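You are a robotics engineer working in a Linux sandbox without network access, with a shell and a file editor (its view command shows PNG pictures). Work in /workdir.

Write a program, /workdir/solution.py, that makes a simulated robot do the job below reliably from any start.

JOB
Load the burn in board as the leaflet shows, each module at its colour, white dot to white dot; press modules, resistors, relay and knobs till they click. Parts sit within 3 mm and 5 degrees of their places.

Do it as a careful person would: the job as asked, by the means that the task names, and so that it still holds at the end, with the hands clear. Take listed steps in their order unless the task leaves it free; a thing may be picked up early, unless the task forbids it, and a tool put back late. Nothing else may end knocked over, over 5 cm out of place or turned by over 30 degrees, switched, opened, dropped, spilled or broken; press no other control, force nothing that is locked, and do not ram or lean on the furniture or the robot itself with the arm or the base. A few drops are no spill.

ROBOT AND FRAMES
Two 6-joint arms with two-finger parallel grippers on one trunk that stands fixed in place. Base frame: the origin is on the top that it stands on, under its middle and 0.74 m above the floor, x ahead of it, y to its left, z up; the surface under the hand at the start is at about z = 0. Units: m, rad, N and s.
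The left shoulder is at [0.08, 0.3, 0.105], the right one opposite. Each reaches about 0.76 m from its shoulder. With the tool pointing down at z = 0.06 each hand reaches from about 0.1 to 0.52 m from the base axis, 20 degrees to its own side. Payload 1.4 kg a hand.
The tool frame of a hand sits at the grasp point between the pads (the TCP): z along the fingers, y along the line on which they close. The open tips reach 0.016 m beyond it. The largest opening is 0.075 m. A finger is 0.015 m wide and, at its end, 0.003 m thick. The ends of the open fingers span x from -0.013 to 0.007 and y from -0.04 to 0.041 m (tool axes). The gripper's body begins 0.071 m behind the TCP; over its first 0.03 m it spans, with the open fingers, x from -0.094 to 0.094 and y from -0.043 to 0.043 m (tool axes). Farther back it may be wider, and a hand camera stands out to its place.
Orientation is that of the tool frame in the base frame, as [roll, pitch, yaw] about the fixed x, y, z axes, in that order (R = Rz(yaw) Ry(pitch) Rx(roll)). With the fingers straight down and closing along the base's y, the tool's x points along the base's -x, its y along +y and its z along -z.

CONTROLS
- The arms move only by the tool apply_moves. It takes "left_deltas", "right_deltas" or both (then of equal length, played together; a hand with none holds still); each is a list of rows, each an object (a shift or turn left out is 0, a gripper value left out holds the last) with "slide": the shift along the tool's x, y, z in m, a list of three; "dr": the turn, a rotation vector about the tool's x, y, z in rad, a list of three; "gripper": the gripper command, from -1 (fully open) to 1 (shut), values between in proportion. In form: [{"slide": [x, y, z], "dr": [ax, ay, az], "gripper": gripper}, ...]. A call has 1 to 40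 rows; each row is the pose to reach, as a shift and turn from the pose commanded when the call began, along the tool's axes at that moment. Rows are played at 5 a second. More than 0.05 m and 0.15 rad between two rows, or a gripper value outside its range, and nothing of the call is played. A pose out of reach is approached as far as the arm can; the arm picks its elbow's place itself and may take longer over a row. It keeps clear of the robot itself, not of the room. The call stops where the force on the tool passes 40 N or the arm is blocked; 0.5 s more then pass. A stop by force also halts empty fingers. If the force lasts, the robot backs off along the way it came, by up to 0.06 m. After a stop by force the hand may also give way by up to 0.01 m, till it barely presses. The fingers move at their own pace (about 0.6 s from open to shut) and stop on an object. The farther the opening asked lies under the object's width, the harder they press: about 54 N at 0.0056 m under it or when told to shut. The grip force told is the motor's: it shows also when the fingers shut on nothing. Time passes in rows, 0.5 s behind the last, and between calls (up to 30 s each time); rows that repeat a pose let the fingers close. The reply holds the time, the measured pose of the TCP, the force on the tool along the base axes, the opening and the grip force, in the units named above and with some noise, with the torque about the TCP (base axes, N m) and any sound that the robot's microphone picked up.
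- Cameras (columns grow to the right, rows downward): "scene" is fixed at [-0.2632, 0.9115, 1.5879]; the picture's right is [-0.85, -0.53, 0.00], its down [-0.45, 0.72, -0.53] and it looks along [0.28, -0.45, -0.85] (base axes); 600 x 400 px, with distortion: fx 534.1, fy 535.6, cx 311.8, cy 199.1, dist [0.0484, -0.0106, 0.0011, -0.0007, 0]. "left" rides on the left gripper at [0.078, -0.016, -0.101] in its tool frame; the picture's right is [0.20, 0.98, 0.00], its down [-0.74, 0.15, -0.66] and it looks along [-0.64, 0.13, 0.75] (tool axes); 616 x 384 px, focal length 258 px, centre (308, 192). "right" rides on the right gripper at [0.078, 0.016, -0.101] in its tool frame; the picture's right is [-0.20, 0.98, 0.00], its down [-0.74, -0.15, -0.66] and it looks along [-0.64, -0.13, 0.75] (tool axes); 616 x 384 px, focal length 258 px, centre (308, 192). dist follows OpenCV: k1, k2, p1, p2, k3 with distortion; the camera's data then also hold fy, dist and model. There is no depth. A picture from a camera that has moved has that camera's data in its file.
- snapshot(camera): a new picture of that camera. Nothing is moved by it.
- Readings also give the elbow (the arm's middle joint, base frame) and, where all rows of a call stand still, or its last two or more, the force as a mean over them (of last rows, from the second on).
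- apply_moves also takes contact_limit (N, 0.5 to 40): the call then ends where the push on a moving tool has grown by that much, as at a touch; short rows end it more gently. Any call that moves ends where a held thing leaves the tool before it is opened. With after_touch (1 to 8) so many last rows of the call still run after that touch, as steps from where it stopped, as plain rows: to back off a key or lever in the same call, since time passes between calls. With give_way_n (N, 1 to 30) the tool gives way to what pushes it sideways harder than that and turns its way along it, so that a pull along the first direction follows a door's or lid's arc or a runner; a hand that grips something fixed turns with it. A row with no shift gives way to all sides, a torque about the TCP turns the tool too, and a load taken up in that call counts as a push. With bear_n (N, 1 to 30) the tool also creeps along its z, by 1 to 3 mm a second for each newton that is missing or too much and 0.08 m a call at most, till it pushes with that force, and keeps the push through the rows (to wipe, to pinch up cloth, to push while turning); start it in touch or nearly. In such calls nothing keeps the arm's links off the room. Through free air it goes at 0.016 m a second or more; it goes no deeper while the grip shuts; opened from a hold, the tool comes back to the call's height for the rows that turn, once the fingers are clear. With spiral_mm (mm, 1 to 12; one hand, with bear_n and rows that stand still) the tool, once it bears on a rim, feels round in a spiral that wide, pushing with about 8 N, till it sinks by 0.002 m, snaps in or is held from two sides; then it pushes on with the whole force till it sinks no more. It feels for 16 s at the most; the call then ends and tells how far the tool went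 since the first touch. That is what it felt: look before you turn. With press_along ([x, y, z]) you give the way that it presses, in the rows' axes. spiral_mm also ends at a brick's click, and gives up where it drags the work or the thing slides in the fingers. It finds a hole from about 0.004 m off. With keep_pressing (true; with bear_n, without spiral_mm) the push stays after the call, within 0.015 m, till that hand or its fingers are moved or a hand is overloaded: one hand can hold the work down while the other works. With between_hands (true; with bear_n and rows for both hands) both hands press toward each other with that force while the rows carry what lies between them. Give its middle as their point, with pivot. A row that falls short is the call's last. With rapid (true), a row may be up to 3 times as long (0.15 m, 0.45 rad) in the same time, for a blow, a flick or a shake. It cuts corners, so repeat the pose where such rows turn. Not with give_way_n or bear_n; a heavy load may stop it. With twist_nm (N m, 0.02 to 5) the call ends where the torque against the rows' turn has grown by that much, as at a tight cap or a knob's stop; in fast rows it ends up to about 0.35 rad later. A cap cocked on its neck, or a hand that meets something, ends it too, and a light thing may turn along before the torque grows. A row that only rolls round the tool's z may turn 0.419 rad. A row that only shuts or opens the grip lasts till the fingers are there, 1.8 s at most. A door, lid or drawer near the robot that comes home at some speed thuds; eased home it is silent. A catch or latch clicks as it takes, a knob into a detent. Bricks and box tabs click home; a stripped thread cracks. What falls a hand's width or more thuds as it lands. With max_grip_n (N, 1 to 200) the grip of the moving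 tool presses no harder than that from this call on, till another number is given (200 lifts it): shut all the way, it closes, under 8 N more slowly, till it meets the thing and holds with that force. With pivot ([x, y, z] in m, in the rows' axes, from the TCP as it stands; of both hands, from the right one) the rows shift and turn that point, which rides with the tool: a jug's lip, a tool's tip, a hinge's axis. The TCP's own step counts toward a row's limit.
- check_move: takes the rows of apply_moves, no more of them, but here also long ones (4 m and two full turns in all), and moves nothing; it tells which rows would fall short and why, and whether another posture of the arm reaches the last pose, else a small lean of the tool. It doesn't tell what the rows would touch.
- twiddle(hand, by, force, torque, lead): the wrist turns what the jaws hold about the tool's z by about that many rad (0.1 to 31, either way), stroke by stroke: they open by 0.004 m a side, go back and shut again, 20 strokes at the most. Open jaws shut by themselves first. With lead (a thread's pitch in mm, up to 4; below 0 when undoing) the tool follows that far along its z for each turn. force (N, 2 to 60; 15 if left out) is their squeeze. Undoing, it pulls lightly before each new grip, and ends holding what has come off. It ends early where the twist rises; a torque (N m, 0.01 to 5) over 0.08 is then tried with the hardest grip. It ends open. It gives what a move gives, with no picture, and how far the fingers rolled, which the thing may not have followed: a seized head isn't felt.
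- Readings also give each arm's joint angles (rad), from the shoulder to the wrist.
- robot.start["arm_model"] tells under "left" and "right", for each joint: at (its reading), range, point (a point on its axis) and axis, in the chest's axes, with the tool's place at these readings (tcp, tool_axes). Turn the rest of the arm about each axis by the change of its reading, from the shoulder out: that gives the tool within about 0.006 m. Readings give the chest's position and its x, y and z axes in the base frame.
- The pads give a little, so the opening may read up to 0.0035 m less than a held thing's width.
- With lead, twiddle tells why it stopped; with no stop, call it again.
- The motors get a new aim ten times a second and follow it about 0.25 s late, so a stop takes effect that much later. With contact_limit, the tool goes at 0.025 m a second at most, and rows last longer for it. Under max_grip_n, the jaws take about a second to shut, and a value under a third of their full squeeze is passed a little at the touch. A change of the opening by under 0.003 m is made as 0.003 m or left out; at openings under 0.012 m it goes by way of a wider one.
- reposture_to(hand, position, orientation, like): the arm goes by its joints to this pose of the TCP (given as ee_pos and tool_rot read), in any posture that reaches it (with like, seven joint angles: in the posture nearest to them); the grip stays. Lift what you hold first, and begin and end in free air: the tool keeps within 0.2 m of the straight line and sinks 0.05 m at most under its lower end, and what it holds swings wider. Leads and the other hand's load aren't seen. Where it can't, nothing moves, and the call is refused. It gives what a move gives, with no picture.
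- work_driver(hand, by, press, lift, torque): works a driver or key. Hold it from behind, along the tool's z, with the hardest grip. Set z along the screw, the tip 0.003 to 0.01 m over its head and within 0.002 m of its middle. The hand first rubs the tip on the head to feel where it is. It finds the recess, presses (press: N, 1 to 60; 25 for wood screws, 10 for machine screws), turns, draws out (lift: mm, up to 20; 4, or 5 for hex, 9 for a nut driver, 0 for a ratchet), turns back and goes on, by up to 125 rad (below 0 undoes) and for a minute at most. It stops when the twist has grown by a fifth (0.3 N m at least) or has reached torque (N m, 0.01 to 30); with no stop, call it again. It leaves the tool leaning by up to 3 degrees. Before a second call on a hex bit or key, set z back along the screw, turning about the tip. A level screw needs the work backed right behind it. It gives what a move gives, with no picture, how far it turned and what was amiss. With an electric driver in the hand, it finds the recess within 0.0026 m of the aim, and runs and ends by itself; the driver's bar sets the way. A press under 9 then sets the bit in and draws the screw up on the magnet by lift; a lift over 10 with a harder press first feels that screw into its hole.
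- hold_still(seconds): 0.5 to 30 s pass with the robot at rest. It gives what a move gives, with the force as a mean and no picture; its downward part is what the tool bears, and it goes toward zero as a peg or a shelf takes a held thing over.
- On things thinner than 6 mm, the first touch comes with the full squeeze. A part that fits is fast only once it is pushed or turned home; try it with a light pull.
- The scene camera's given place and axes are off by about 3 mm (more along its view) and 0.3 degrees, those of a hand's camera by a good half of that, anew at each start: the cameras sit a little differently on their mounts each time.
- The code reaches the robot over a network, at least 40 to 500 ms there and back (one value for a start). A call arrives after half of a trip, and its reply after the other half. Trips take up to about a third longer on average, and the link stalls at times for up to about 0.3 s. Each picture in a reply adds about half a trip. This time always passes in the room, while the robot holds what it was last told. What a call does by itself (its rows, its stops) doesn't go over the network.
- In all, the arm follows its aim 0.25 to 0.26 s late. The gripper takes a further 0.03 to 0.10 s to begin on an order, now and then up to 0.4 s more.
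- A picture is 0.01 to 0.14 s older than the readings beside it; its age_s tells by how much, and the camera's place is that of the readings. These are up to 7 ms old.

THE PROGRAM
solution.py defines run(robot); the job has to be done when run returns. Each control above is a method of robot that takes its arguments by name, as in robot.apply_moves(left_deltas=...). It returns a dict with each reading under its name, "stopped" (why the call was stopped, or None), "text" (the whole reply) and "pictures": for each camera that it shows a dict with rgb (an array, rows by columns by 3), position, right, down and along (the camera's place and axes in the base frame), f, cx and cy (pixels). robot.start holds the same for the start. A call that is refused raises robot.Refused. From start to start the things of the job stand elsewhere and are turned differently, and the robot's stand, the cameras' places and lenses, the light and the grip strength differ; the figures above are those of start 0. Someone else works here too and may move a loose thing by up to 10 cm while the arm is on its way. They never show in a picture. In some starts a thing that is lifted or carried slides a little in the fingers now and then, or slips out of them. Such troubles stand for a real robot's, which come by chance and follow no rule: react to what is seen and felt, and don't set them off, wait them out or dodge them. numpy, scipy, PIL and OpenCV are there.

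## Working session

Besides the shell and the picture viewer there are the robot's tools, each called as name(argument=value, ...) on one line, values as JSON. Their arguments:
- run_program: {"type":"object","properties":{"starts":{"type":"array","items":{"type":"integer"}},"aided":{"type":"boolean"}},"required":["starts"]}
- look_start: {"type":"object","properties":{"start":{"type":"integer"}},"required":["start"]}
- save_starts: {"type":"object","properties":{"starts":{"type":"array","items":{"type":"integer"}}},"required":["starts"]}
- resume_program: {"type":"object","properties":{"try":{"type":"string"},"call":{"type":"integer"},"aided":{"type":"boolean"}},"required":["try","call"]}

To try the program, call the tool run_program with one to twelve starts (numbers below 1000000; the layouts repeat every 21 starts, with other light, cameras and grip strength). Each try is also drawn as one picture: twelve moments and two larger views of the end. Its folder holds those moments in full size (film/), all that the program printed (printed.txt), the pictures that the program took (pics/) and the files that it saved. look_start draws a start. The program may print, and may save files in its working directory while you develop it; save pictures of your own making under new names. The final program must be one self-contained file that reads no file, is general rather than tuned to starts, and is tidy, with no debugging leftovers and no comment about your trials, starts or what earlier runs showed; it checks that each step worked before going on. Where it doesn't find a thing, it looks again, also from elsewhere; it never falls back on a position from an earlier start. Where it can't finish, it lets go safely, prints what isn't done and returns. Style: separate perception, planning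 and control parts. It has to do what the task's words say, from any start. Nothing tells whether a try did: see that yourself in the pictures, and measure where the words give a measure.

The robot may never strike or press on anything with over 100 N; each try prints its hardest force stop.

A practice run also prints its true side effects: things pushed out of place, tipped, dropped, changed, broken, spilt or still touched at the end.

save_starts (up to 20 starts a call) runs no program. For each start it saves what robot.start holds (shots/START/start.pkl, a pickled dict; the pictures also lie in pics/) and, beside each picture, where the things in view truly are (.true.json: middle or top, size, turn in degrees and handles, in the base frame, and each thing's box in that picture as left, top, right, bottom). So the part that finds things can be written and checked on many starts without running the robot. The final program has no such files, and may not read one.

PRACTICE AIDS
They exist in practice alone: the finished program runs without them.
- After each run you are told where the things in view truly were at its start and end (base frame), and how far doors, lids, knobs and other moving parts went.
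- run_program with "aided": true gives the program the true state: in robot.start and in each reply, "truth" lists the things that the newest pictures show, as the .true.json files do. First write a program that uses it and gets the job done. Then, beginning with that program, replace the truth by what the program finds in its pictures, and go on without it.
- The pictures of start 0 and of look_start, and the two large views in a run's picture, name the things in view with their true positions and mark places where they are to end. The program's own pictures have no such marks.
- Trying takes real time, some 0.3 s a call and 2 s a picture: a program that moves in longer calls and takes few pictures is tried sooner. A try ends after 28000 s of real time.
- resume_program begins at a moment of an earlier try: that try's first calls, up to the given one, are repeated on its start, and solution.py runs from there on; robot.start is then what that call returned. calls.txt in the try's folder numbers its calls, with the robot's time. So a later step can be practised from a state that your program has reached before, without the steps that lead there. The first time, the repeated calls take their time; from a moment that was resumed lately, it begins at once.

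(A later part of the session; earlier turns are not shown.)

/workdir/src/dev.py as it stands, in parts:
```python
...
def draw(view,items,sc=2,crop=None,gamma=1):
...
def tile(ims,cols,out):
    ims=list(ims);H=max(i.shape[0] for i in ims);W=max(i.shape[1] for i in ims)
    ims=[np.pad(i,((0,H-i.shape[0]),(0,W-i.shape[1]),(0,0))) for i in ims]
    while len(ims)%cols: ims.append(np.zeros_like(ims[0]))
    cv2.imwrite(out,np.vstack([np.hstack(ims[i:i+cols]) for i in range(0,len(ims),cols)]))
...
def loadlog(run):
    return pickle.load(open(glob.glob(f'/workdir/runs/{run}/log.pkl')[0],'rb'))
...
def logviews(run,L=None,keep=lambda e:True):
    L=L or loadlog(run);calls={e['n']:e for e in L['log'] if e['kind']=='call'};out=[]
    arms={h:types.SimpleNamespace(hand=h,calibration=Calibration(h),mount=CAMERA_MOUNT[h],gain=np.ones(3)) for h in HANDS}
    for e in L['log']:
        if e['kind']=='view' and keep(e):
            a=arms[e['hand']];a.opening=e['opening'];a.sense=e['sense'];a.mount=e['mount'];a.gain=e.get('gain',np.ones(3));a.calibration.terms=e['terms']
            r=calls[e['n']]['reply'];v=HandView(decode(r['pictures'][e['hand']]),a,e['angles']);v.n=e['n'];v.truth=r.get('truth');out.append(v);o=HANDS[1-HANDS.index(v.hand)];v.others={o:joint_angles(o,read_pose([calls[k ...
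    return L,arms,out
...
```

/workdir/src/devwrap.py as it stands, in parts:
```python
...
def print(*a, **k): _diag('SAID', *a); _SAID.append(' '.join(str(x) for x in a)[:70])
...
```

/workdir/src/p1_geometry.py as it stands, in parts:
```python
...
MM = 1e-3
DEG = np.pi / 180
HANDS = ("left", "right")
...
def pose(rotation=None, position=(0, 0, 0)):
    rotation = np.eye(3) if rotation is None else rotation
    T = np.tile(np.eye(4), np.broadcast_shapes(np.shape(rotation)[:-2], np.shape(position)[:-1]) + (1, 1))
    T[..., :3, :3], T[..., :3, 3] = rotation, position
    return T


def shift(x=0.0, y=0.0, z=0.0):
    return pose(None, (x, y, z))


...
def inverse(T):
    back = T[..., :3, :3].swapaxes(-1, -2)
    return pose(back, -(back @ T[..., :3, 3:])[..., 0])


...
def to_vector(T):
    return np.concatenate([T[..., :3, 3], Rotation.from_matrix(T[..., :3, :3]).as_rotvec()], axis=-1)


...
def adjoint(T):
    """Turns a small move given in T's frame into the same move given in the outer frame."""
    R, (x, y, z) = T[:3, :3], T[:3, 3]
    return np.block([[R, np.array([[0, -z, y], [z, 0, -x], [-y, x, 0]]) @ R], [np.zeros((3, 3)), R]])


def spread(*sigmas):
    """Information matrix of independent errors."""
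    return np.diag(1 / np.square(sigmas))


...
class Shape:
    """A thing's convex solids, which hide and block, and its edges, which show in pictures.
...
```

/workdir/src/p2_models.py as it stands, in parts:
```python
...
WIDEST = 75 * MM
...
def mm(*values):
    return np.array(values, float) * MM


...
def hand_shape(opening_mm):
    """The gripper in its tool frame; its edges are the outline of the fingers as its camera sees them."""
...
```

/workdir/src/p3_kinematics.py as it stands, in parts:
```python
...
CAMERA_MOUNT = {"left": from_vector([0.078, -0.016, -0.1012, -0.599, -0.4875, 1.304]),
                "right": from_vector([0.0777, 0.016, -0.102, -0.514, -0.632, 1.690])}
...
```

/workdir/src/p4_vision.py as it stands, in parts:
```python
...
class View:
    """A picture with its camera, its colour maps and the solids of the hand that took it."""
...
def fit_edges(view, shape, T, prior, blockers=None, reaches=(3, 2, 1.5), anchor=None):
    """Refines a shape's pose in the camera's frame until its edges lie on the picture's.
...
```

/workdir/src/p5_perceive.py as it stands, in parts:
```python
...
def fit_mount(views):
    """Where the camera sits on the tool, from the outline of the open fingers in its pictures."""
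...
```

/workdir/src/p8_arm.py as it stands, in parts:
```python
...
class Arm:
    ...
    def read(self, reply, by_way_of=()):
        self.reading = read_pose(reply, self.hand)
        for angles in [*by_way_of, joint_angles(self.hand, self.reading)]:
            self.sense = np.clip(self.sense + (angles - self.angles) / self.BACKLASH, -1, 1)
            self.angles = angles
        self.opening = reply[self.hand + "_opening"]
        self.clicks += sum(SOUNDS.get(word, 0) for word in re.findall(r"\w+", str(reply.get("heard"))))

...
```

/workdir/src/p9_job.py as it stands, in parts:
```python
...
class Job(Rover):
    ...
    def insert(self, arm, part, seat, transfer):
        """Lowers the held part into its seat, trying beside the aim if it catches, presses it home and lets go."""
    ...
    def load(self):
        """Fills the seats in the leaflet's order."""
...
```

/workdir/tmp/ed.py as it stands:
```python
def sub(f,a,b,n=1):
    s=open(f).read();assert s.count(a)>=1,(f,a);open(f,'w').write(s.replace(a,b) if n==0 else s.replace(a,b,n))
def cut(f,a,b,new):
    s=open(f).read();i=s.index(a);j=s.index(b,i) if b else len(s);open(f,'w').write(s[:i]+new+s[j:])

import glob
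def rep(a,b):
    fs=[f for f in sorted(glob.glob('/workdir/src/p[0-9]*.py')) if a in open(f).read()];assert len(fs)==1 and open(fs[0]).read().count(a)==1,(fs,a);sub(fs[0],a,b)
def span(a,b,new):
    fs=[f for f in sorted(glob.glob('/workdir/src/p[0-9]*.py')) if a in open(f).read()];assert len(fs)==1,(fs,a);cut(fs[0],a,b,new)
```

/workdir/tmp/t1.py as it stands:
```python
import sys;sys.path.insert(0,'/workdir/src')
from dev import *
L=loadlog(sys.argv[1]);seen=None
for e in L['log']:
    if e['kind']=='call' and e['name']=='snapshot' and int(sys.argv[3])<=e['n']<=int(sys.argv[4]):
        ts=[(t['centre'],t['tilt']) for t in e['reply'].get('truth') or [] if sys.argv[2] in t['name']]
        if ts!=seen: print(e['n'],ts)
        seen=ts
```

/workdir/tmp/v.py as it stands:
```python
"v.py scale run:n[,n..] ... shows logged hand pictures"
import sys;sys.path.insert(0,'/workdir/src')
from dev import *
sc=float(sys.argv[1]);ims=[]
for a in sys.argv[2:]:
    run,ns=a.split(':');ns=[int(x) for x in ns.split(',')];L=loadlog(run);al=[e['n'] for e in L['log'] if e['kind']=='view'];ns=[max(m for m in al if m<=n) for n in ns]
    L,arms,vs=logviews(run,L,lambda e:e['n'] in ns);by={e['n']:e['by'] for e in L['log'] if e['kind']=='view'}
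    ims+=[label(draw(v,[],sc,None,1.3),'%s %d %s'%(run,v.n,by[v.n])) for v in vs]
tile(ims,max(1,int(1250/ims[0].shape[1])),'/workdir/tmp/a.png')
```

```bash
cd /workdir; cat > tmp/q2.py <<'E'
import sys;sys.path.insert(0,'/workdir/src')
from dev import *
for run in sys.argv[1:]:
    L=loadlog(run);S=[e for e in L['log'] if e['kind']=='survey'][0]
    for h in HANDS:
        V=[e for e in L['log'] if e['kind']=='view' and e['hand']==h and e['n']>S['n']][0]
        d=to_vector(inverse(CAMERA_MOUNT[h])@V['mount'])
        print(run[4:],h[0],'mount',(d[:3]/MM).round(1),(d[3:]/DEG).round(1),'terms',S['terms'][h].round(3).ravel()[:40] if run.endswith('42') else '')
    if run.endswith('42'):
        L['log']=[e for e in L['log'] if e.get('n',0)<=400];os.makedirs('/workdir/runs/s42',exist_ok=True);pickle.dump(L,open('/workdir/runs/s42/log.pkl','wb'))
E
python tmp/q2.py 017_start42 017_start44 017_start45 017_start46 017_start47 017_start16; sed -n 75,170p src/p3_kinematics.py; grep -n "def fit_mount" -A32 src/p5_perceive.py
```

```text
start42 l mount [ 0.  0. -0.] [0. 0. 0.] terms [-0.039 -0.005 -0.02  -0.033  0.009  0.036  0.     0.001  0.001  0.005  0.009 -0.    -0.002 -0.001 -0.002  0.    -0.001 -0.001 -0.     0.     0.     0.002 -0.003 -0.     0.001 -0.002  0.     0.002
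  0.002  0.003]
start42 r mount [ 1.2 -0.3 -1.1] [0. 0. 0.] terms [-0.045 -0.012  0.013  0.042 -0.013 -0.057  0.     0.001  0.001  0.007  0.014  0.    -0.005 -0.001 -0.002 -0.    -0.001 -0.001  0.    -0.    -0.    -0.002 -0.002 -0.    -0.     0.     0.     0.003
  0.002  0.   ]
start44 l mount [-0.4  0.9 -1.7] [-0.  0.  0.] terms 
start44 r mount [-1.  -1.5 -1.5] [ 0. -0.  0.] terms 
start45 l mount [-0.7  0.4  1.1] [-0.  0.  0.] terms 
start45 r mount [ 1.1  1.4 -2.3] [-0.  0.  0.] terms 
start46 l mount [-0.2 -1.4 -1.7] [0. 0. 0.] terms 
start46 r mount [ 2.3 -1.3  2.4] [ 0.  0. -0.] terms 
start47 l mount [-2.1  1.2 -1.3] [-0. -0.  0.] terms 
start47 r mount [ 0.9 -0.9 -0.9] [0. 0. 0.] terms 
start16 l mount [ 0.2 -1.6 -1.8] [ 0.  -0.  -0.1] terms 
start16 r mount [0.8 1.  1.3] [-0.  0. -0.] terms 
    gripper = (tool @ (-0.04, 0, -0.09, 1))[..., :3]
    masses = [(1.2, upper, 1), (1.0, fore, 2), (0.45, wrist, 3), (0.4, points[..., 4, :], 4), (0.7, gripper, 5)]
    return sum(-9.81 * mass * np.cross(axes, centre[..., None, :] - points)[..., 2] * (np.arange(6) <= last)
               for mass, centre, last in masses)


def arm_shape(hand, angles, with_hand=True):
    """Rough solids round an arm's links."""
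    tool, points, axes = chain(hand, angles)
    shape = Shape()
    for a, b in zip(points[1:3], points[2:4]):
        along = unit(b - a)
        frame = 0.042 * np.array([along, axes[1], np.cross(along, axes[1])])
        shape.solid([(b if u > 0 else a) + (u, v, w) @ frame for u, v, w in itertools.product((-1, 1), repeat=3)])
    if with_hand:
        shape.solid(apply(tool, mm(*itertools.product((-100, 105), (-65, 65), (-270, 18)))))
    return shape


class Calibration:
    """How an arm truly stands for given readings.

    The rows of terms are: each joint's zero error, its give per N m, its backlash, and small moves of
    the arm's base and of its flange. sense tells which way each joint last turned, from -1 to 1.
    """

    USUAL = np.array([[0] * 6, [0, 1, 2, 10, 10, 0], [-2.5, -1, -1, -1, -2, -1], [0] * 6, [0] * 6]) * 1e-3
    SPREAD = np.array([[30, 30, 30, 50, 50, 50], [1, 1, 2, 6, 6, 1], [1.5] * 6, [1, 1, 1, 2, 2, 2],
                       [0.5, 0.5, 0.5, 3, 3, 3]]) * 1e-3

    def __init__(self, hand):
        self.hand = hand
        self.terms = self.USUAL.copy()
        self.shunned = []

    def dislike(self, angles):
        """For each posture, how many of those in which something went wrong lie near it."""
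        return sum((np.abs(angles - shunned).max(-1) < 0.25 for shunned in self.shunned), np.zeros(angles.shape[:-1]))

    def slack(self, weight, sense):
        return self.terms[0] + self.terms[1] * weight + self.terms[2] * sense

    def ends(self):
        base = pose(None, ARM_BASE[self.hand])
        return base @ from_vector(self.terms[3]) @ inverse(base), from_vector(self.terms[4])

    def tool(self, angles, sense=0.0, weight=None):
        weight = weight_torques(self.hand, angles) if weight is None else weight
        base, flange = self.ends()
        return base @ chain(self.hand, angles + self.slack(weight, sense))[0] @ flange

    def angles(self, T, sense=0.0):
        """The readings at which the tool truly has this pose."""
        base, flange = self.ends()
        true = joint_angles(self.hand, inverse(base) @ T @ inverse(flange))
        return true - self.slack(weight_torques(self.hand, true), sense)


@dataclass
class Sighting:
    """The board's pose in a tool's frame, with the arm's readings at that moment."""
    hand: str
    angles: np.ndarray
    sense: np.ndarray
    board: np.ndarray
    whitening: np.ndarray


def calibrate(calibrations, sightings, board, rounds=3):
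    """Fits both arms' terms and the level board's pose to all sightings; returns the board's pose."""
    state = np.concatenate([[*board[:3, 3], heading(board[:3, 0])]] + [calibrations[h].terms.ravel() for h in HANDS])
    usual = np.concatenate([state[:2], [BOARD_TOP, state[3]]] + [Calibration.USUAL.ravel()] * 2)
    scale = np.concatenate([[1, 1, 0.1 * MM, 10]] + [Calibration.SPREAD.ravel()] * 2)
    groups = []
    for hand in HANDS:
        own = [s for s in sightings if s.hand == hand]
        if own:
            angles, sense, seen, whitening = (np.array([getattr(s, name) for s in own])
                                              for name in ("angles", "sense", "board", "whitening"))
            groups.append((hand, angles, sense, weight_torques(hand, angles), seen, whitening))

    def misses(x):
        for hand, terms in zip(HANDS, x[4:].reshape(2, 5, 6)):
            calibrations[hand].terms = terms
        back = inverse(planar(x[0], x[1], x[3], x[2]))
        return np.concatenate([(whitening @ to_vector(back @ calibrations[hand].tool(a, s, w) @ seen)[..., None])[..., 0]
                               for hand, a, s, w, seen, whitening in groups])

    for k in range(rounds):
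        miss = misses(state)
        trust = np.repeat(1 / (1 + np.square(miss).mean(1) / (4.0 * 8 ** (rounds - 1 - k))), 6)
        J = np.array([(misses(state + step) - miss).ravel() for step in np.eye(len(state)) * 1e-6]).T / 1e-6
        state = state - np.linalg.solve(J.T @ (J * trust[:, None]) + np.diag(scale ** -2),
                                        J.T @ (trust * miss.ravel()) + (state - usual) / scale ** 2)
    misses(state)
    return planar(state[0], state[1], state[3], state[2])
31:def fit_mount(views):
32-    """Where the camera sits on the tool, from the outline of the open fingers in its pictures."""
33-    nominal = inverse(CAMERA_MOUNT[views[0].hand])
34-    prior = adjoint(nominal).T @ spread(*mm(2, 2, 2, 3, 3, 3)) @ adjoint(nominal)
35-    moves = []
36-    for view in views:
37-        bare, fingers = View(view.picture), Shape()
38-        fingers.edges = hand_shape(round(view.opening / MM, 1)).edges
39-        fits = [fit_edges(bare, fingers, nominal @ shift(x, y), prior, reaches=(9, 6, 4, 3, 2, 1.5), anchor=nominal)
40-                for x, y in mm((0, 0), (0, -2), (0, 2), (-3, 0), (3, 0))]
41-        best = max(fits, key=lambda fit: fit.quality)
42-        if best.quality > 0.7:
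43-            moves.append(to_vector(inverse(nominal) @ best.pose))
44-    return inverse(nominal @ from_vector(np.median(moves, axis=0))) if moves else inverse(nominal)
45-
46-
47-def bench_grid(cell):
48-    """Level points all over the bench, in rows along x and columns along y."""
49-    x, y = np.mgrid[-0.02:0.78:cell, -0.62:0.62:cell]
50-    return np.stack([x, y, 0 * x], axis=-1)
51-
52-
53-def from_above(view, maps, grid, height):
54-    """Some of a view's maps, laid on a level grid at this height."""
55-    local = apply(inverse(view.camera), grid + height * UP)
56-    uv = view.pixels(local)
57-    return np.array([sample(image, uv) for image in maps]) * (local[..., 2] > 0.03)
58-
59-
60-def camera_doubt(T, shift_sigma, turn_sigma):
61-    """Moves in the frame of a thing, at T in the camera's frame, that stand for errors of the camera's pose."""
62-    return adjoint(inverse(T)) @ np.diag([shift_sigma] * 3 + [turn_sigma] * 3)
63-
```

```bash
cd /workdir; cat > tmp/q3.py <<'E'
import sys;sys.path.insert(0,'/workdir/src')
from dev import *
L,arms,vs=logviews('s42',None,lambda e:e['n']<25)
vs=[v for v in vs if v.hand=='left'];ims=[]
print({k:v for k,v in vs[0].picture.items() if k!='rgb'})
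nominal=inverse(CAMERA_MOUNT['left']);prior=adjoint(nominal).T@spread(*mm(2,2,2,3,3,3))@adjoint(nominal)
for view in vs[:6]:
    bare,fingers=View(view.picture),Shape();fingers.edges=hand_shape(round(view.opening/MM,1)).edges
    fits=[fit_edges(bare,fingers,nominal@shift(x,y),prior,reaches=(9,6,4,3,2,1.5),anchor=nominal) for x,y in mm((0,0),(0,-2),(0,2),(-3,0),(3,0))]
    b=max(fits,key=lambda f:f.quality);print(view.n,view.opening,[round(f.quality,2) for f in fits],to_vector(inverse(nominal)@b.pose)/MM)
    ims.append(draw(bare,[(fingers,nominal,(0,0,255)),(fingers,b.pose)],2,None,1.3))
tile(ims[:2],1,'/workdir/tmp/a.png')
E
python tmp/q3.py
```

```text
{'position': array([0.1685, 0.018 , 0.2031]), 'right': array([ 0.0583,  0.9963, -0.0629]), 'down': array([0.589 , 0.0165, 0.808 ]), 'along': array([ 0.806 , -0.0841, -0.5858]), 'f': 258.4, 'cx': 308.0, 'cy': 192.0, 'age_s': 0.043}
6 0.0751 [0.29, 0.33, 0.29, 0.29, 0.33] [ 0.5357  0.467   0.2804  0.0861  0.0623 -0.2892]
8 0.0751 [0.34, 0.23, 0.34, 0.34, 0.23] [-1.8837  1.1388 -0.1956 -0.0065 -0.3589 -0.2082]
11 0.0751 [0.43, 0.43, 0.3, 0.3, 0.43] [ 0.4284  0.5168  0.4639  0.2962 -0.0857 -0.4265]
13 0.0751 [0.51, 0.5, 0.51, 0.51, 0.5] [ 0.3383  0.5793  0.5033  0.3946 -0.1065 -0.531 ]
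15 0.0751 [0.46, 0.46, 0.3, 0.3, 0.46] [ 0.5611  0.4092  0.1912  0.2617 -0.1536 -0.4212]
17 0.0751 [0.48, 0.48, 0.48, 0.48, 0.48] [ 0.4228  0.5155  0.476   0.2831 -0.0184 -0.422 ]
```

View /workdir/tmp/a.png

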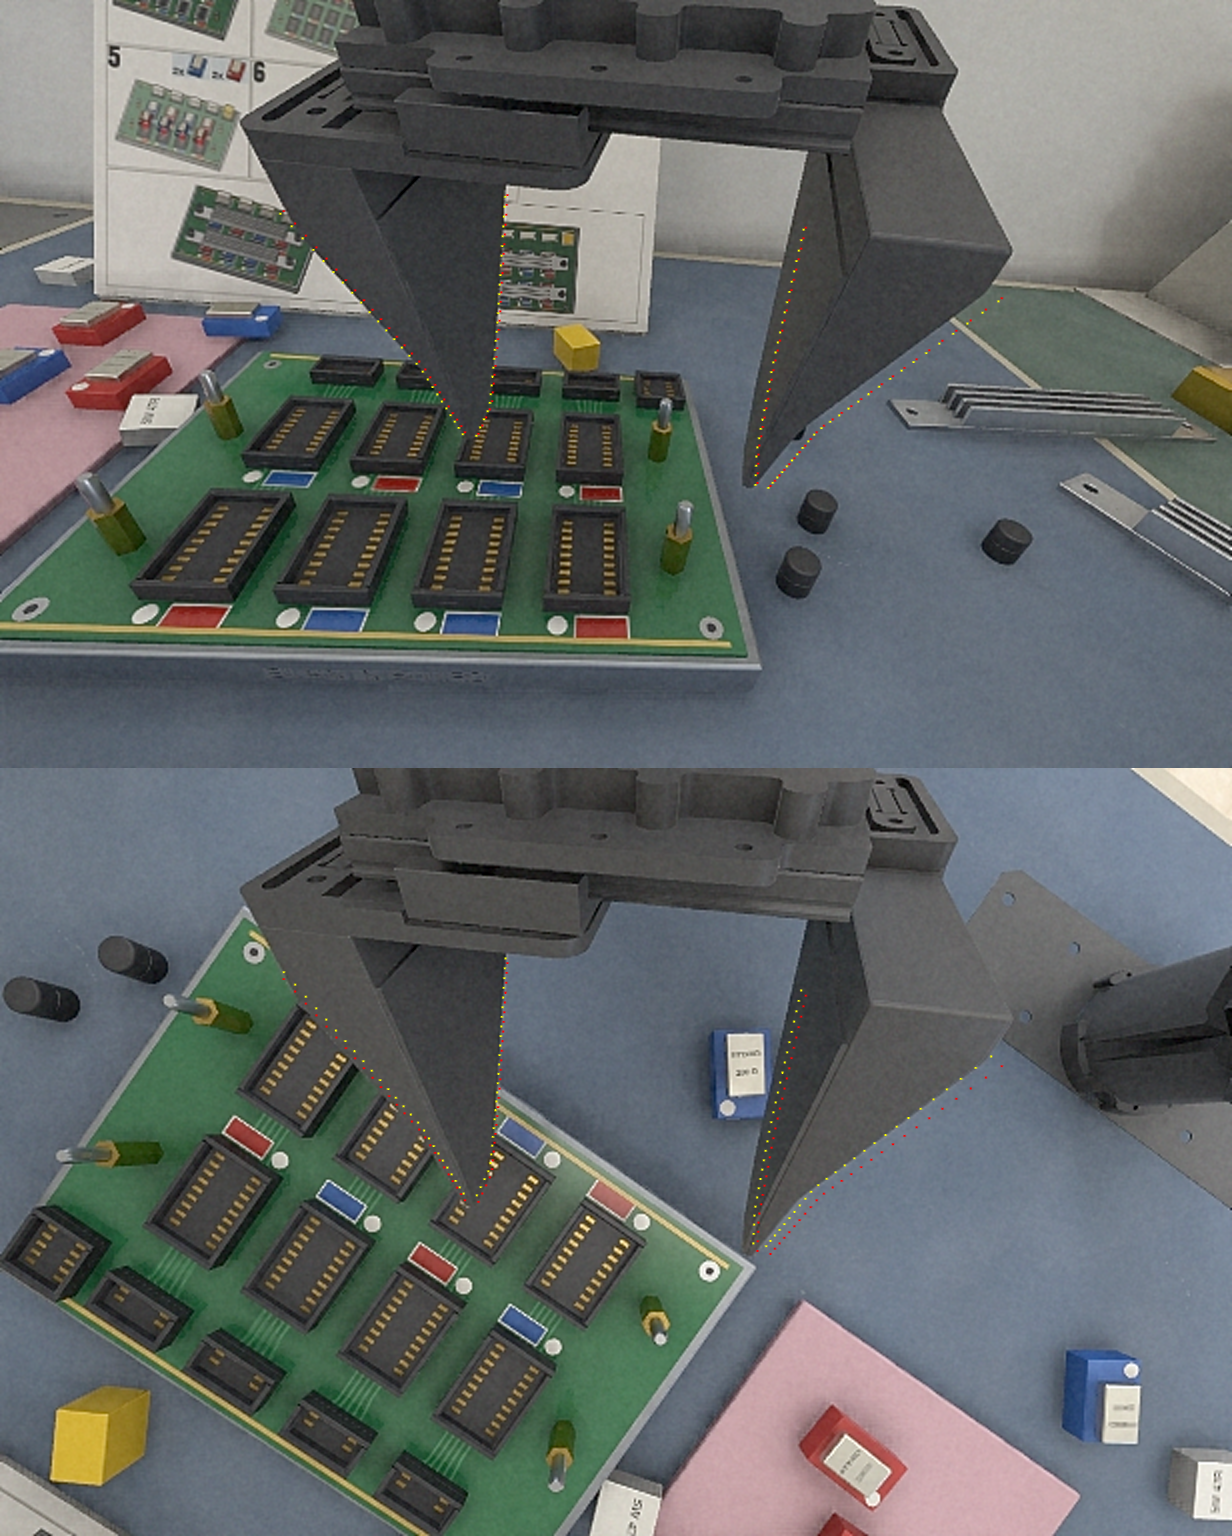

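```bash
cd /workdir; sed -n 1,248p src/p4_vision.py; sed -n 1,30p src/p5_perceive.py
```

```text
# ======================================================================================
# Perception
# ======================================================================================

class View:
    """A picture with its camera, its colour maps and the solids of the hand that took it."""

    def __init__(self, picture, gain=1.0, hand=None, hand_pose=None):
        self.picture = picture
        self.rgb = cv2.GaussianBlur(picture["rgb"] * np.float32(gain), (0, 0), 0.6)
        self.focal = np.array([picture["f"], picture.get("fy", picture["f"])])
        self.centre = np.array([picture["cx"], picture["cy"]]) - 0.5
        self.size = np.array(self.rgb.shape[1::-1])
        self.camera = camera_pose(picture)
        self.maps = {}
        self.free = np.pad(np.ones(self.size[::-1] - 2, np.float32), 1)
        self.own_solids = []
        if hand is not None:
            self.own_solids = moved_planes(hand.planes, hand_pose)
            for corners in hand.hulls:
                self.cover(apply(hand_pose, corners))

    def pixels(self, local):
        return local[..., :2] / np.maximum(local[..., 2:], 1e-3) * self.focal + self.centre

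    def project(self, points):
        return self.pixels(apply(inverse(self.camera), points))

    def open_to(self, local, border=4):
        """Which points, given in the camera's frame, are in the picture and not behind the hand."""
        uv = self.pixels(local)
        inside = (local[:, 2] > 0.02) & (uv > border).all(1) & (uv < self.size - border).all(1)
        inside[inside] = ~hidden(local[inside], np.zeros(3), self.own_solids, -0.8 * MM)
        return inside

    def sees(self, points, border=4):
        return self.open_to(apply(inverse(self.camera), np.atleast_2d(points)), border)

    def evidence(self, colour, blur=1.0):
        """A map that is 1 where the colour shows, -1 where it does not and 0 where nothing is known."""
        if (colour, blur) not in self.maps:
            signed = (2 * COLOUR_MAPS[colour](*cv2.split(self.rgb)) - 1) * self.free
            self.maps[colour, blur] = cv2.GaussianBlur(signed.astype(np.float32), (0, 0), blur)
        return self.maps[colour, blur]

    def cover(self, corners):
        """Leaves out of the colour maps what lies behind a solid, given by its corners in the camera's frame."""
        outline = cv2.convexHull(self.pixels(corners).astype(np.float32)).round().astype(np.int32)
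        cv2.fillConvexPoly(self.free, outline, 0)
        cv2.polylines(self.free, [outline], True, 0, 3)


def camera_pose(picture):
    u, _, v = np.linalg.svd(np.array([picture["right"], picture["down"], picture["along"]], float).T)
    return pose(u @ v, picture["position"])


def sample(image, uv):
    """Bilinear samples of an image at an array of pixel positions."""
    flat = uv.reshape(-1, 2).astype(np.float32)
    padded = np.resize(flat, (len(flat) // 1000 + 1, 1000, 2)) if len(flat) else np.zeros((1, 1, 2), np.float32)
    values = cv2.remap(image, padded, None, cv2.INTER_LINEAR, borderMode=cv2.BORDER_REPLICATE)
    return values.reshape(-1, *image.shape[2:])[:len(flat)].reshape(*uv.shape[:-1], *image.shape[2:])


def ramp(x, low, high):
    return np.clip((x - low) / (high - low), 0, 1)


def visible_edges(view, shape, T, blockers=None):
    """The edge samples that show when the shape stands at T in the camera's frame."""
    edges = shape.edges
    eye = inverse(T)[:3, 3]
    sight = unit(eye - edges[:, :3])
    first, second = (edges[:, 6:9] * sight).sum(1), (edges[:, 9:12] * sight).sum(1)
    shown = np.where(edges[:, 16] > 0, first * second < 0, np.maximum(first, second) > 0.12)
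    edges = edges[shown]
    edges = edges[view.open_to(apply(T, edges[:, :3]))]
    edges = edges[~hidden(edges[:, :3], eye, shape.planes)]
    if blockers is not None and len(blockers):
        edges = edges[~hidden(apply(T, edges[:, :3]), np.zeros(3), blockers, -0.3 * MM)]
    return edges


def edge_normals(view, edges, T):
    """Pixel positions of edge samples and their outward normals in the picture."""
    local = apply(T, edges[:, :3])
    uv = view.pixels(local)
    along = unit(view.pixels(local + edges[:, 3:6] @ T[:3, :3].T * 1e-4) - uv)
    normal = along[:, ::-1] * (1, -1)
    outward = view.pixels(local + edges[:, 12:15] @ T[:3, :3].T * 1e-4) - uv
    return uv, normal * np.where((normal * outward).sum(1) < 0, -1, 1)[:, None]


def measure_edges(view, edges, T, reach):
    """Seeks each edge across its line; gives the pixel found, the normal and the edge's strength."""
    uv, normal = edge_normals(view, edges, T)
    offsets = np.arange(-reach - 1, reach + 1.1, 0.5)
    across = uv[:, None] + normal[:, None] * offsets[:, None]
    aside = (normal[:, ::-1] * (1, -1))[:, None]
    profile = sum(sample(view.rgb, across + aside * k) for k in (-0.9, 0, 0.9)) / 3
    slope = profile[:, 2:] - profile[:, :-2]
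    step = edges[:, 15:16]
    strength = np.where(step == 0, np.linalg.norm(slope, axis=2), np.maximum(slope.sum(2) * step, 0) / 3 ** 0.5)
    before, middle, after = strength[:, :-2], strength[:, 1:-1], strength[:, 2:]
    offsets = offsets[2:-2]
    peaks = (middle >= before) & (middle > after)
    merit = peaks * np.sqrt(middle) * np.exp(-0.5 * (offsets / (0.7 * reach)) ** 2)
    pick = np.arange(len(uv)), merit.argmax(1)
    bend = np.minimum(before[pick] - 2 * middle[pick] + after[pick], -1e-6)
    offset = offsets[pick[1]] + 0.25 * np.clip((before[pick] - after[pick]) / bend, -1, 1)
    return uv + normal * offset[:, None], normal, middle[pick] * peaks[pick]


def edge_jacobian(view, points, normal, T):
    """How far each edge moves across its line for a small move of the shape in its own frame."""
    local = apply(T, points)
    scaled = normal * view.focal / local[:, 2:]
    pull = np.c_[scaled, -(scaled * local[:, :2]).sum(1) / local[:, 2]] @ T[:3, :3]
    return np.hstack([pull, np.cross(points, pull)])


@dataclass
class Fit:
    pose: np.ndarray
    quality: float
    count: int
    information: np.ndarray
    match: float = 0.0
    area: float = 1.0


def fit_edges(view, shape, T, prior, blockers=None, reaches=(3, 2, 1.5), anchor=None):
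    """Refines a shape's pose in the camera's frame until its edges lie on the picture's.

    prior is the information matrix of the anchor pose, for moves in the shape's own frame.
    """
    anchor = T if anchor is None else anchor
    edges = visible_edges(view, shape, T, blockers)
    if len(edges) < 12:
        return Fit(T, 0.0, 0, np.zeros((6, 6)))
    for reach in reaches:
        found, normal, strength = measure_edges(view, edges, T, reach)
        trust = ramp(strength, 3, 14)
        for _ in range(4):
            miss = ((found - view.pixels(apply(T, edges[:, :3]))) * normal).sum(1)
            weight = trust / (1 + (miss / (0.3 * reach)) ** 2) ** 2 / (0.8 * reach) ** 2
            J = edge_jacobian(view, edges[:, :3], normal, T)
            information = J.T @ (J * weight[:, None])
            pull = J.T @ (weight * miss) - prior @ to_vector(inverse(anchor) @ T)
            T = T @ from_vector(np.linalg.solve(information + prior, pull))
    agree = trust * np.exp(-0.5 * (miss / 0.6) ** 2)
    return Fit(T, float(agree.mean()), int(agree.sum()), information)


def colour_score(view, shape, poses, blur=1.0):
    """For each pose in the camera's frame: pixels that agree with the shape's colours less those that don't, and all that show."""
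    rotation, place = poses[:, :3, :3].astype(np.float32), poses[:, None, :3, 3].astype(np.float32)
    score, shown = np.zeros(len(poses)), np.zeros(len(poses))
    for colour, patches in shape.patches.items():
        patches = patches.astype(np.float32)
        local = patches[:, :3] @ rotation.transpose(0, 2, 1) + place
        normals = patches[:, 3:6] @ rotation.transpose(0, 2, 1)
        facing = np.maximum(-(normals * local).sum(2), 0)
        area = patches[:, 6] * facing * view.focal.prod() / np.maximum(local[..., 2], 0.05) ** 3
        uv = view.pixels(local)
        area *= sample(view.free, uv)
        evidence = sample(view.evidence(colour, blur), uv)
        if colour == "white":
            evidence = np.where(normals @ view.camera[2, :3] > 0.6, evidence, sample(view.evidence("shaded", blur), uv))
        score += (area * evidence).sum(1)
        shown += np.abs(area).sum(1)
    return score, shown


def search_pose(view, shape, T, root, rounds=7, count=160, blurs=(2.0, 1.0)):
    """Narrows a cloud of poses round T down to those that match the colours best.

    The columns of root are independent moves, in the shape's frame, of one standard deviation each.
    """
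    rng = np.random.default_rng(0)
    size = root.shape[1]
    mean, scatter = np.zeros(size), np.eye(size)
    for k in range(rounds):
        draws = mean + rng.standard_normal((count, size)) @ np.linalg.cholesky(scatter).T
        draws[0] = mean
        score, shown = colour_score(view, shape, T @ from_vector(draws @ root.T), blurs[k * len(blurs) // rounds])
        score = score - 0.004 * np.median(shown) * np.square(draws).sum(1)
        best = draws[np.argsort(-score)[:count // 8]]
        mean = best.mean(0)
        scatter = 0.85 * np.atleast_2d(np.cov(best.T)) + 0.15 * scatter + 1e-6 * np.eye(size)
    return T @ from_vector(root @ mean)


def green_map(r, g, b):
    return ramp((g - np.maximum(r, b)) / (g + 10), 0.02, 0.16)


def socket_map(r, g, b):
    warm = ramp((r - np.maximum(g, b)) / (r + 10), -0.14, -0.04)
    return warm * ramp(cv2.erode(np.maximum(r, g), np.ones((3, 3))), 95, 65)


def red_map(r, g, b):
    return ramp((r - np.maximum(g, b)) / (r + 10), 0.29, 0.43)


def pink_map(r, g, b):
    return ramp((r - g) / (r + 10), 0.08, 0.18) * ramp((b - g) / (r + 10), -0.06, -0.01)


def blue_map(r, g, b):
    return ramp((b - (r + g) / 2) / (b + 10), 0.21, 0.32)


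def yellow_map(r, g, b):
    return ramp((np.minimum(r, g) - b) / (r + 10), 0.22, 0.4) * ramp(r / (g + 5), 0.85, 1.0)


def pale_map(r, g, b):
    """1 on lit white, beige or bare metal, a half on the greys that these have in shade."""
    level = np.maximum(r, g) + 10
    blueness = (b - r) / level
    plain = ramp(np.abs(r - g) / level, 0.23, 0.14) * ramp((g - b) / level, 0.3, 0.2)
    lit, shaded = ramp(g, 100, 125) * ramp(blueness, 0.22, 0.14), ramp(g, 45, 65) * ramp(blueness, 0.14, 0.06)
    return plain * np.maximum(lit, shaded / 2)


def white_map(r, g, b):
    return pale_map(r, g, b) * ramp((g - b) / (np.maximum(r, g) + 10), 0.125, 0.09)


def shaded_map(r, g, b):
    """What an upright white face may look like."""
    level = np.maximum(r, g) + 10
    grey = ramp(g, 16, 28) * ramp((b - r) / level, 0.1, 0.03) * ramp(np.abs(r - g) / level, 0.22, 0.14) * ramp(g, 140, 110)
    return np.maximum(white_map(r, g, b), grey)


def black_map(r, g, b):
    level = np.maximum(np.maximum(r, g), b)
    tint = (level - np.minimum(np.minimum(r, g), b)) / (level + 10)
    return np.maximum(ramp(level, 48, 30), ramp(tint, 0.16, 0.09) * ramp(level, 100, 72))


COLOUR_MAPS = {"green": green_map, "socket": socket_map, "red": red_map, "pink": pink_map, "blue": blue_map,
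               "yellow": yellow_map, "pale": pale_map, "white": white_map, "shaded": shaded_map, "black": black_map}


class HandView(View):
    """A picture from a hand's camera, with the readings of its arm."""

    def __init__(self, picture, arm, angles):
        self.picture, self.arm, self.hand = picture, arm, arm.hand
        self.angles, self.sense, self.opening = angles, arm.sense.copy(), arm.opening
        self.renew()

    def renew(self):
        """Takes the colour balance and the camera's pose from what is now known of the arm."""
        self.mount = self.arm.mount
        super().__init__(self.picture, self.arm.gain, hand_shape(round(self.opening / MM)), inverse(self.mount))
        self.place()

    def place(self):
        self.tool = self.arm.calibration.tool(self.angles, self.sense)
        self.camera = self.tool @ self.mount


def colour_balance(views):
    """The gains that give the bench its usual colour in a camera's pictures."""
    points = bench_grid(0.01)[12:50, 22:-22].reshape(-1, 3)
    colours = np.vstack([sample(view.picture["rgb"], view.project(points[view.sees(points)])) for view in views])
    red, green, blue = colours.T.astype(float)
    bench = colours[(blue > 0.97 * red) & (blue > 0.97 * green) & (blue < 1.9 * red) & (blue > 45)]
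    return BENCH_COLOUR / np.median(bench, axis=0) if len(bench) > 100 else np.ones(3)
```

```bash
cd /workdir; PYTHONPATH=tmp python - <<'E'
from ed import *
span('def fit_mount(views):','def bench_grid','''def fit_mount(views):
    """Where the camera sits on the tool, from the outline of the open fingers, which alone stay sharp in a blend of its pictures."""
    nominal, fingers = inverse(CAMERA_MOUNT[views[0].hand]), Shape()
    fingers.edges = hand_shape(WIDEST / MM).edges
    prior = adjoint(nominal).T @ spread(*mm(2.5, 2.5, 3.5, 3, 3, 3)) @ adjoint(nominal)
    blend = View(dict(views[0].picture, rgb=np.mean([view.picture["rgb"] for view in views], axis=0, dtype=np.float32)))
    starts = pose(None, mm(*itertools.product((-4, 0, 4), (-4, 0, 4), (-8, -4, 0, 4, 8)))) @ nominal
    fits = [fit_edges(blend, fingers, start, prior, reaches=(7, 5, 3, 2, 1.5, 1.5), anchor=nominal) for start in starts]
    best = max(fits, key=lambda fit: fit.quality)
    return inverse(best.pose if best.quality > 0.55 else nominal)


''')
E
cat > tmp/q4.py <<'E'
import sys;sys.path.insert(0,'/workdir/src')
from dev import *
for run in sys.argv[1:]:
    f=f'/workdir/tmp/sv_{run}.pkl'
    if not os.path.exists(f):
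        L=loadlog(run);S=[e for e in L['log'] if e['kind']=='survey'][0];L['log']=[e for e in L['log'] if e.get('n',0)<=S['n']];pickle.dump(L,open(f,'wb'))
    L=pickle.load(open(f,'rb'));by={e['n']:e['by'] for e in L['log'] if e['kind']=='view'}
    L,arms,vs=logviews(run,L);out=run[4:]
    for h in HANDS:
        w=[v for v in vs if v.hand==h];old=to_vector(inverse(CAMERA_MOUNT[h])@w[-1].mount)[:3]/MM
        out+=' | old %s'%old.round(1)
        for k in (1,4):
            Q=[];fe=fit_edges
            def spy(*a,**kw): r=fe(*a,**kw);Q.append(r.quality);return r
            fit_edges=spy;t=time.time();m=fit_mount(w[:k]);fit_edges=fe
            out+=' %s q%.2f'%((to_vector(inverse(CAMERA_MOUNT[h])@m)[:3]/MM-old).round(1),max(Q))
    print(out,'%.1fs'%(time.time()-t),flush=True)
E
python tmp/q4.py s42 017_start{16,17,18,19,44,45,46,47} 016_start{7,8,9,10,11,12,13,14} | sed 's/  */ /g'
```

```text
Traceback (most recent call last):
  File "/workdir/tmp/q4.py", line 16, in <module>
    out+=' %s q%.2f'%((to_vector(inverse(CAMERA_MOUNT[h])@m)[:3]/MM-old).round(1),max(Q))
                                                                                  ~~~^^^
ValueError: max() iterable argument is empty
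```

```bash
cd /workdir; sed -i 's/^from dev import \*/from dev import *\nimport dev/; s/fit_edges=spy/dev.fit_edges=spy/; s/;fit_edges=fe/;dev.fit_edges=fe/' tmp/q4.py; python tmp/q4.py s42 017_start{16,17,18,19,44,45,46,47} 016_start{7,8,9,10,11,12,13,14} | sed 's/  */ /g'
```

```text
 | old [ 0. 0. -0.] [-2.1 1.3 -6.3] q0.80 [-2.1 1.3 -6.3] q0.94 | old [ 1.2 -0.3 -1.1] [-0. -0.1 0.4] q0.64 [ 0. -0. 0.3] q0.86 0.2s
start16 | old [ 0.2 -1.6 -1.8] [ 0. 0. -0.1] q0.83 [-0. 0. -0.1] q0.88 | old [0.8 1. 1.3] [ 0. -0. 0.1] q0.66 [ 0. -0. 0.1] q0.97 0.2s
start17 | old [-0.6 1.3 -0.4] [ 0. 0. -0.1] q0.68 [-0. 0.1 -0.2] q0.90 | old [ 0.5 1. -1.9] [ 0. 0. -0.3] q0.80 [ 0. 0. -0.2] q0.95 0.2s
start18 | old [-1. 0.7 -0.5] [ 0. -0. 0.3] q0.77 [-0. -0. 0.2] q0.95 | old [ 0.3 -1.1 1.1] [-0. -0. 0.2] q0.83 [-0. -0.1 0.3] q0.95 0.2s
start19 | old [-1.1 2.3 1.1] [0. 0. 0.1] q0.66 [0. 0. 0.1] q0.88 | old [-0.4 0.5 0.2] [-0. -0. -0.1] q0.76 [-0. -0. 0.1] q0.94 0.2s
start44 | old [-0.4 0.9 -1.7] [-0. 0.1 -0.2] q0.73 [-0. 0. -0.1] q0.92 | old [-1. -1.5 -1.5] [-0. -0. 0.] q0.87 [-0. 0. -0.1] q0.96 0.2s
start45 | old [-0.7 0.4 1.1] [-0. -0. 0.] q0.85 [-0. -0. 0.1] q0.97 | old [ 1.1 1.4 -2.3] [ 0. 0.1 -0.1] q0.81 [-0. 0. -0.1] q0.91 0.2s
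start46 | old [-0.2 -1.4 -1.7] [-0. 0.1 -0.2] q0.66 [ 0. 0. -0.1] q0.88 | old [ 2.3 -1.3 2.4] [ 0. -0. 0.1] q0.91 [ 0. -0.1 0.2] q0.97 0.2s
start47 | old [-2.1 1.2 -1.3] [-0. 0.1 -0.1] q0.77 [-0. 0. -0.] q0.95 | old [ 0.9 -0.9 -0.9] [ 0. -0. -0.] q0.78 [ 0. -0. 0.1] q0.86 0.2s
start7 | old [ 0.8 -0.6 -0.3] [ 0. -0.1 0.2] q0.91 [ 0. -0.1 0.2] q0.92 | old [1.5 0.2 0.3] [0. 0. 0.1] q0.68 [ 0. -0.1 0.3] q0.95 0.2s
start8 | old [ 0.7 -0.5 -0.3] [-0. 0. 0.1] q0.72 [-0. 0. 0.] q0.92 | old [-1. -1.1 0.8] [-0. -0. 0.] q0.83 [-0. -0.1 0.1] q0.95 0.2s
start9 | old [-1.1 1.3 -0.8] [-0. 0. -0.] q0.74 [-0. 0. -0.1] q0.88 | old [ 0.5 -0.5 1.6] [-0. -0. 0.1] q0.76 [ 0. -0. 0.] q0.95 0.2s
start10 | old [1.6 0.9 0.7] [ 0. -0.1 0.2] q0.84 [ 0. -0. 0.1] q0.95 | old [ 1.5 -1. 1.6] [ 0.1 -0.1 0.1] q0.78 [ 0. -0.1 0.2] q0.93 0.2s
start11 | old [0. 0.1 2.5] [-0. -0. 0.1] q0.77 [-0. -0.1 0.4] q0.95 | old [ 1.8 -1.2 -0. ] [ 0. -0. 0.2] q0.90 [ 0. -0. 0.2] q0.96 0.2s
start12 | old [ 0.4 0.6 -2.2] [ 0. 0.1 -0.2] q0.73 [-0. 0.1 -0.3] q0.97 | old [ 0. 0.6 -1.2] [ 0. 0. -0.2] q0.75 [-0. 0.1 -0.3] q0.93 0.2s
start13 | old [ 0. 0. -0.] [ 1.1 1.4 -5. ] q0.72 [ 1.1 1.4 -5. ] q0.92 | old [-0.7 -0.5 -3.5] [-0. 0.1 -0.2] q0.83 [-0. 0. -0.1] q0.96 0.2s
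start14 | old [2.5 0.2 0.3] [-0. 0. 0.2] q0.62 [ 0. -0. 0.2] q0.90 | old [-0.8 2.2 -0.1] [-0. -0. 0.1] q0.78 [-0. -0. 0.2] q0.92 0.2s
```

```bash
cd /workdir; PYTHONPATH=tmp python - <<'E'
from ed import *
rep("(-8, -4, 0, 4, 8)))) @ nominal","range(-12, 13, 4)))) @ nominal")
E
python tmp/v.py 1 s42:53 017_start16:606,610,757;  awk '$1>=590 && $1<=620 || $1>740 && $1<770' runs/017_start16/diag.txt | cut -c1-170; python tmp/t1.py 017_start16 knob 1 800 | cut -c1-200
```

```text
599   lined up held moved 1.2mm 0.5deg, board off 0.3mm h0.85+0.8 B0.80/1079 h0.89+0.9 B0.79/966
605   pressed 3 steps
607 red module 4: clicked 1 home 1
610   NEWCOMER knob [ 0.353 -0.252  0.028] 1.59 l0.94+0.8
619  pick heat sink right at 0.325 -0.268 0.010 tilt 0>0 w30 cost 2.1 final 1 l0.93+0.9
748   lined up held moved 0.4mm 0.6deg, board off 0.7mm h0.86+0.8 B0.78/614 h0.83+0.9 B0.77/514
753   pressed 1 steps
755 knob 3: clicked 1 home 1
757 SAID knob 4: the knob is not where it was
767  pick knob right at 0.250 -0.462 0.009 tilt 0>0 w16 cost 1.5 final 1 l0.04-1.0 l0.05-1.0 l0.85+0.6
6 [([0.132, -0.144, 0.009], 0), ([0.267, -0.452, 0.009], 0)]
738 [([0.242, 0.028, 0.083], 1), ([0.267, -0.452, 0.009], 0)]
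746 [([0.245, 0.028, 0.07], 1), ([0.267, -0.452, 0.009], 0)]
757 [([0.244, 0.028, 0.056], 0), ([0.267, -0.452, 0.009], 0)]
769 [([0.244, 0.028, 0.056], 0), ([0.243, -0.188, 0.082], 1)]
773 [([0.244, 0.028, 0.056], 0), ([0.244, -0.189, 0.069], 1)]
```

View /workdir/tmp/a.png

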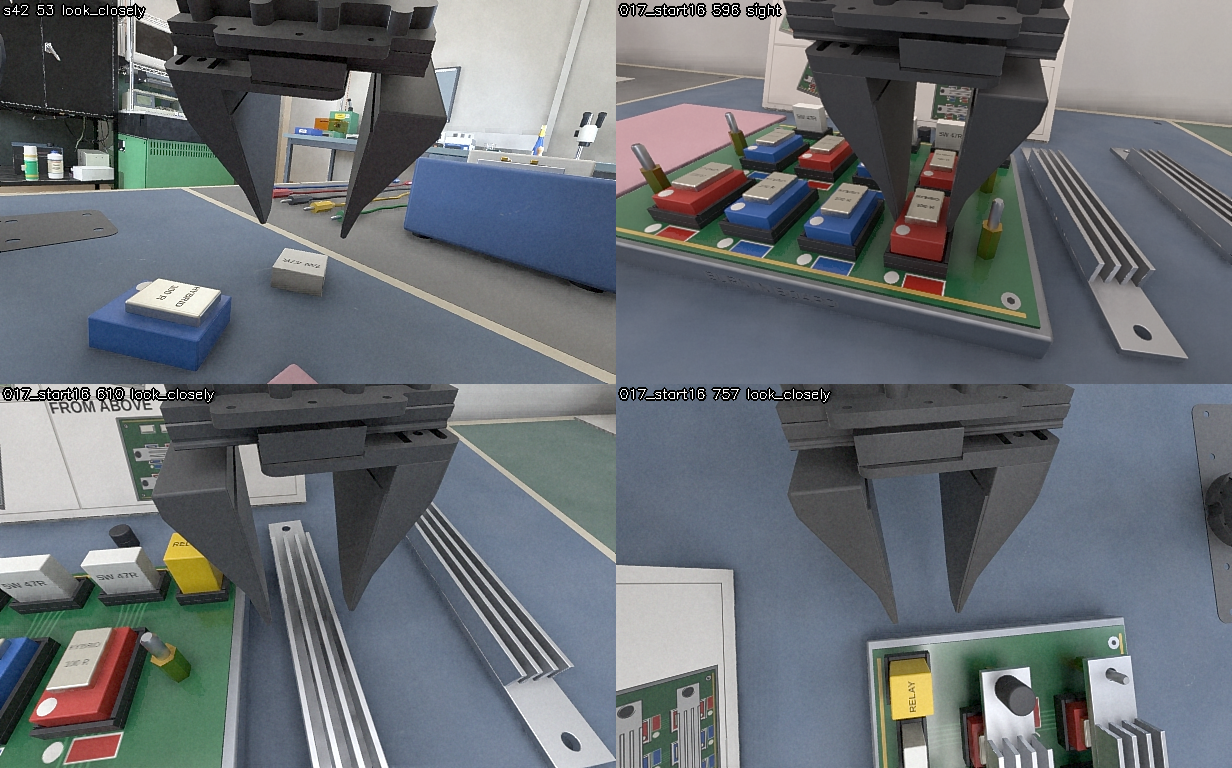

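```bash
cd /workdir; cat >> tmp/mem.py <<'E'
E
cat > tmp/mem2.py <<'E'
import tracemalloc,sys
src=open('/workdir/tmp/mem.py').read()
src=src.replace("def rss(): return","def rss():\n    c,p=tracemalloc.get_traced_memory();tracemalloc.reset_peak();return 'live %d peak %d '%(c/1e6,p/1e6)+").replace("w(Job,'plan')","w(Job,'plan');w(dev,'find_parts');w(TopView,'best_match');w(dev,'board_seats');tracemalloc.start()")
exec(src)
E
python tmp/mem2.py
```

```text
import live 0 peak 0 100/98
log live 0 peak 0 110/107
init live 10 peak 82 150/208
study_board live 28 peak 110 173/241 7.8s
sweep live 59 peak 186 214/329 3.6s
study_board live 77 peak 155 215/329 6.7s
sweep live 109 peak 235 273/372 4.3s
best_match live 142 peak 179 306/372 1.0s
best_match live 163 peak 285 334/404 0.6s
board_seats live 178 peak 183 334/404 0.3s
find_parts live 191 peak 367 417/484 2.6s
find_parts live 191 peak 354 448/484 4.1s
find_parts live 191 peak 333 476/484 3.7s
find_parts live 191 peak 271 476/484 1.0s
find_parts live 200 peak 299 477/484 2.8s
find_parts live 231 peak 308 477/484 2.8s
collect live 219 peak 232 477/484 19.4s
plan live 101 peak 274 437/509 11.9s
plan live 102 peak 275 437/516 11.0s
plan live 103 peak 289 437/532 6.1s
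plan live 103 peak 161 437/532 0.5s
```

```bash
cd /workdir; grep -n "\.maps\|\.free\b\|\.heights\|\.rgb" src/p[0-9]*.py | cut -c1-170; sed -n 63,118p src/p5_perceive.py
```

```text
src/p1_geometry.py:238:        self.heights = np.zeros(self.CELLS, np.float32) if ground is None else ground.heights.copy()
src/p1_geometry.py:254:            window = self.heights[low[0]:high[0], low[1]:high[1]]
src/p1_geometry.py:261:            heights = self.widened.get(start, self.heights)
src/p4_vision.py:11:        self.rgb = cv2.GaussianBlur(picture["rgb"] * np.float32(gain), (0, 0), 0.6)
src/p4_vision.py:14:        self.size = np.array(self.rgb.shape[1::-1])
src/p4_vision.py:16:        self.maps = {}
src/p4_vision.py:17:        self.free = np.pad(np.ones(self.size[::-1] - 2, np.float32), 1)
src/p4_vision.py:42:        if (colour, blur) not in self.maps:
src/p4_vision.py:43:            signed = (2 * COLOUR_MAPS[colour](*cv2.split(self.rgb)) - 1) * self.free
src/p4_vision.py:44:            self.maps[colour, blur] = cv2.GaussianBlur(signed.astype(np.float32), (0, 0), blur)
src/p4_vision.py:45:        return self.maps[colour, blur]
src/p4_vision.py:50:        cv2.fillConvexPoly(self.free, outline, 0)
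src/p4_vision.py:51:        cv2.polylines(self.free, [outline], True, 0, 3)
src/p4_vision.py:102:    profile = sum(sample(view.rgb, across + aside * k) for k in (-0.9, 0, 0.9)) / 3
src/p4_vision.py:168:        area *= sample(view.free, uv)
src/p5b_parts.py:123:            maps = view.evidence(colour), cv2.GaussianBlur(view.free, (0, 0), 1.0)
src/p5b_parts.py:287:    view.free, view.maps = view.free.copy(), {}
src/p5b_parts.py:364:    seen = sample(view.rgb, uv)[..., :2].sum(-1)
src/p5b_parts.py:387:            rows = sample(view.rgb, view.pixels(local)).sum(1).reshape(along.shape)[:, shown].mean(1)
src/p6_paths.py:117:        self.zone = cv2.erode(view.free, np.ones((21, 21)))
src/p7_grips.py:68:    coarse = terrain.heights[::5, ::5]


def search_board(view, shape, guess, slack, blockers=None):
    """Fits the board near a guess, in the camera's frame, that may be off by slack times a few millimetres."""
    def fit_from(start, reaches):
        return fit_edges(view, shape, start, spread(*[0.02] * 3, *[0.2] * 3), blockers, reaches)

    root = np.hstack([np.diag([2 * MM, 2 * MM, 0, 0, 0, 0.006])[:, [0, 1, 5]], camera_doubt(guess, MM, 0.007)]) * slack
    rng, best = np.random.default_rng(0), fit_from(guess, (4, 3, 2, 1.5))
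    for attempt in range(6):
        if best.quality > 0.72:
            break
        start = guess @ from_vector(root @ rng.standard_normal(9) * 0.7 * (attempt > 0))
        near = search_pose(view, shape, start, root, rounds=12, count=160, blurs=(5, 3, 2, 1))
        best = max(best, fit_from(near, (5, 4, 3, 2, 1.5, 1.5)), key=lambda fit: fit.quality)
    if slack > 2 and board_is_sure(best):
        others = [fit_from(best.pose @ shift(x), (2, 1.5)) for x in (COLUMNS[:2] - COLUMNS[1::-1])]
        best = max([best] + others, key=lambda fit: fit.quality)
    return best


def find_board(view, shape):
    """Seeks the board all over the bench in one picture; gives its fit, or None."""
    cell, size = 6 * MM, 29
    grid = bench_grid(cell)
    tops = {colour: rows[rows[:, 5] > 0.5] for colour, rows in shape.patches.items()}
    seen = {colour: from_above(view, [view.evidence(colour, 2.0)], grid, BOARD_TOP + rows[:, 2].mean())[0]
            for colour, rows in tops.items() if len(rows)}
    peaks = []
    for yaw in np.arange(0, 360, 6) * DEG:
        score = 0
        for colour in seen:
            cells = np.round(apply(turn(2, yaw), tops[colour][:, :3])[:, :2] / cell).astype(int) + size
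            kernel = np.zeros((2 * size + 1, 2 * size + 1), np.float32)
            np.add.at(kernel, tuple(cells.T), tops[colour][:, 6])
            score = score + cv2.filter2D(seen[colour], -1, kernel, borderType=cv2.BORDER_CONSTANT)
        peaks.append((score.max(), *grid.reshape(-1, 3)[score.argmax(), :2], yaw))
    best = max(peaks)
    if best[0] < 0.12 * sum(rows[:, 6].sum() for rows in tops.values()):
        return None
    opposite = max(peak for peak in peaks if np.cos(peak[3] - best[3]) < -0.9)
    fits = [search_board(view, shape, inverse(view.camera) @ planar(x, y, yaw, BOARD_TOP), 4) for _, x, y, yaw in (best, opposite)]
    best = max(fits, key=lambda fit: fit.quality)
    return best if best.quality > 0.68 and best.count > 400 else None


def sighting(view, fit):
    """What a fit of the board tells about its arm, allowing for what the arm's model cannot hold."""
    seen = view.mount @ fit.pose
    doubt = camera_doubt(seen, 0.4 * MM, 0.0015)
    covariance = 4 * np.linalg.inv(fit.information + spread(*[0.1] * 6)) + doubt @ doubt.T
    return Sighting(view.hand, view.angles, view.sense, seen, np.linalg.inv(np.linalg.cholesky(covariance)))
```

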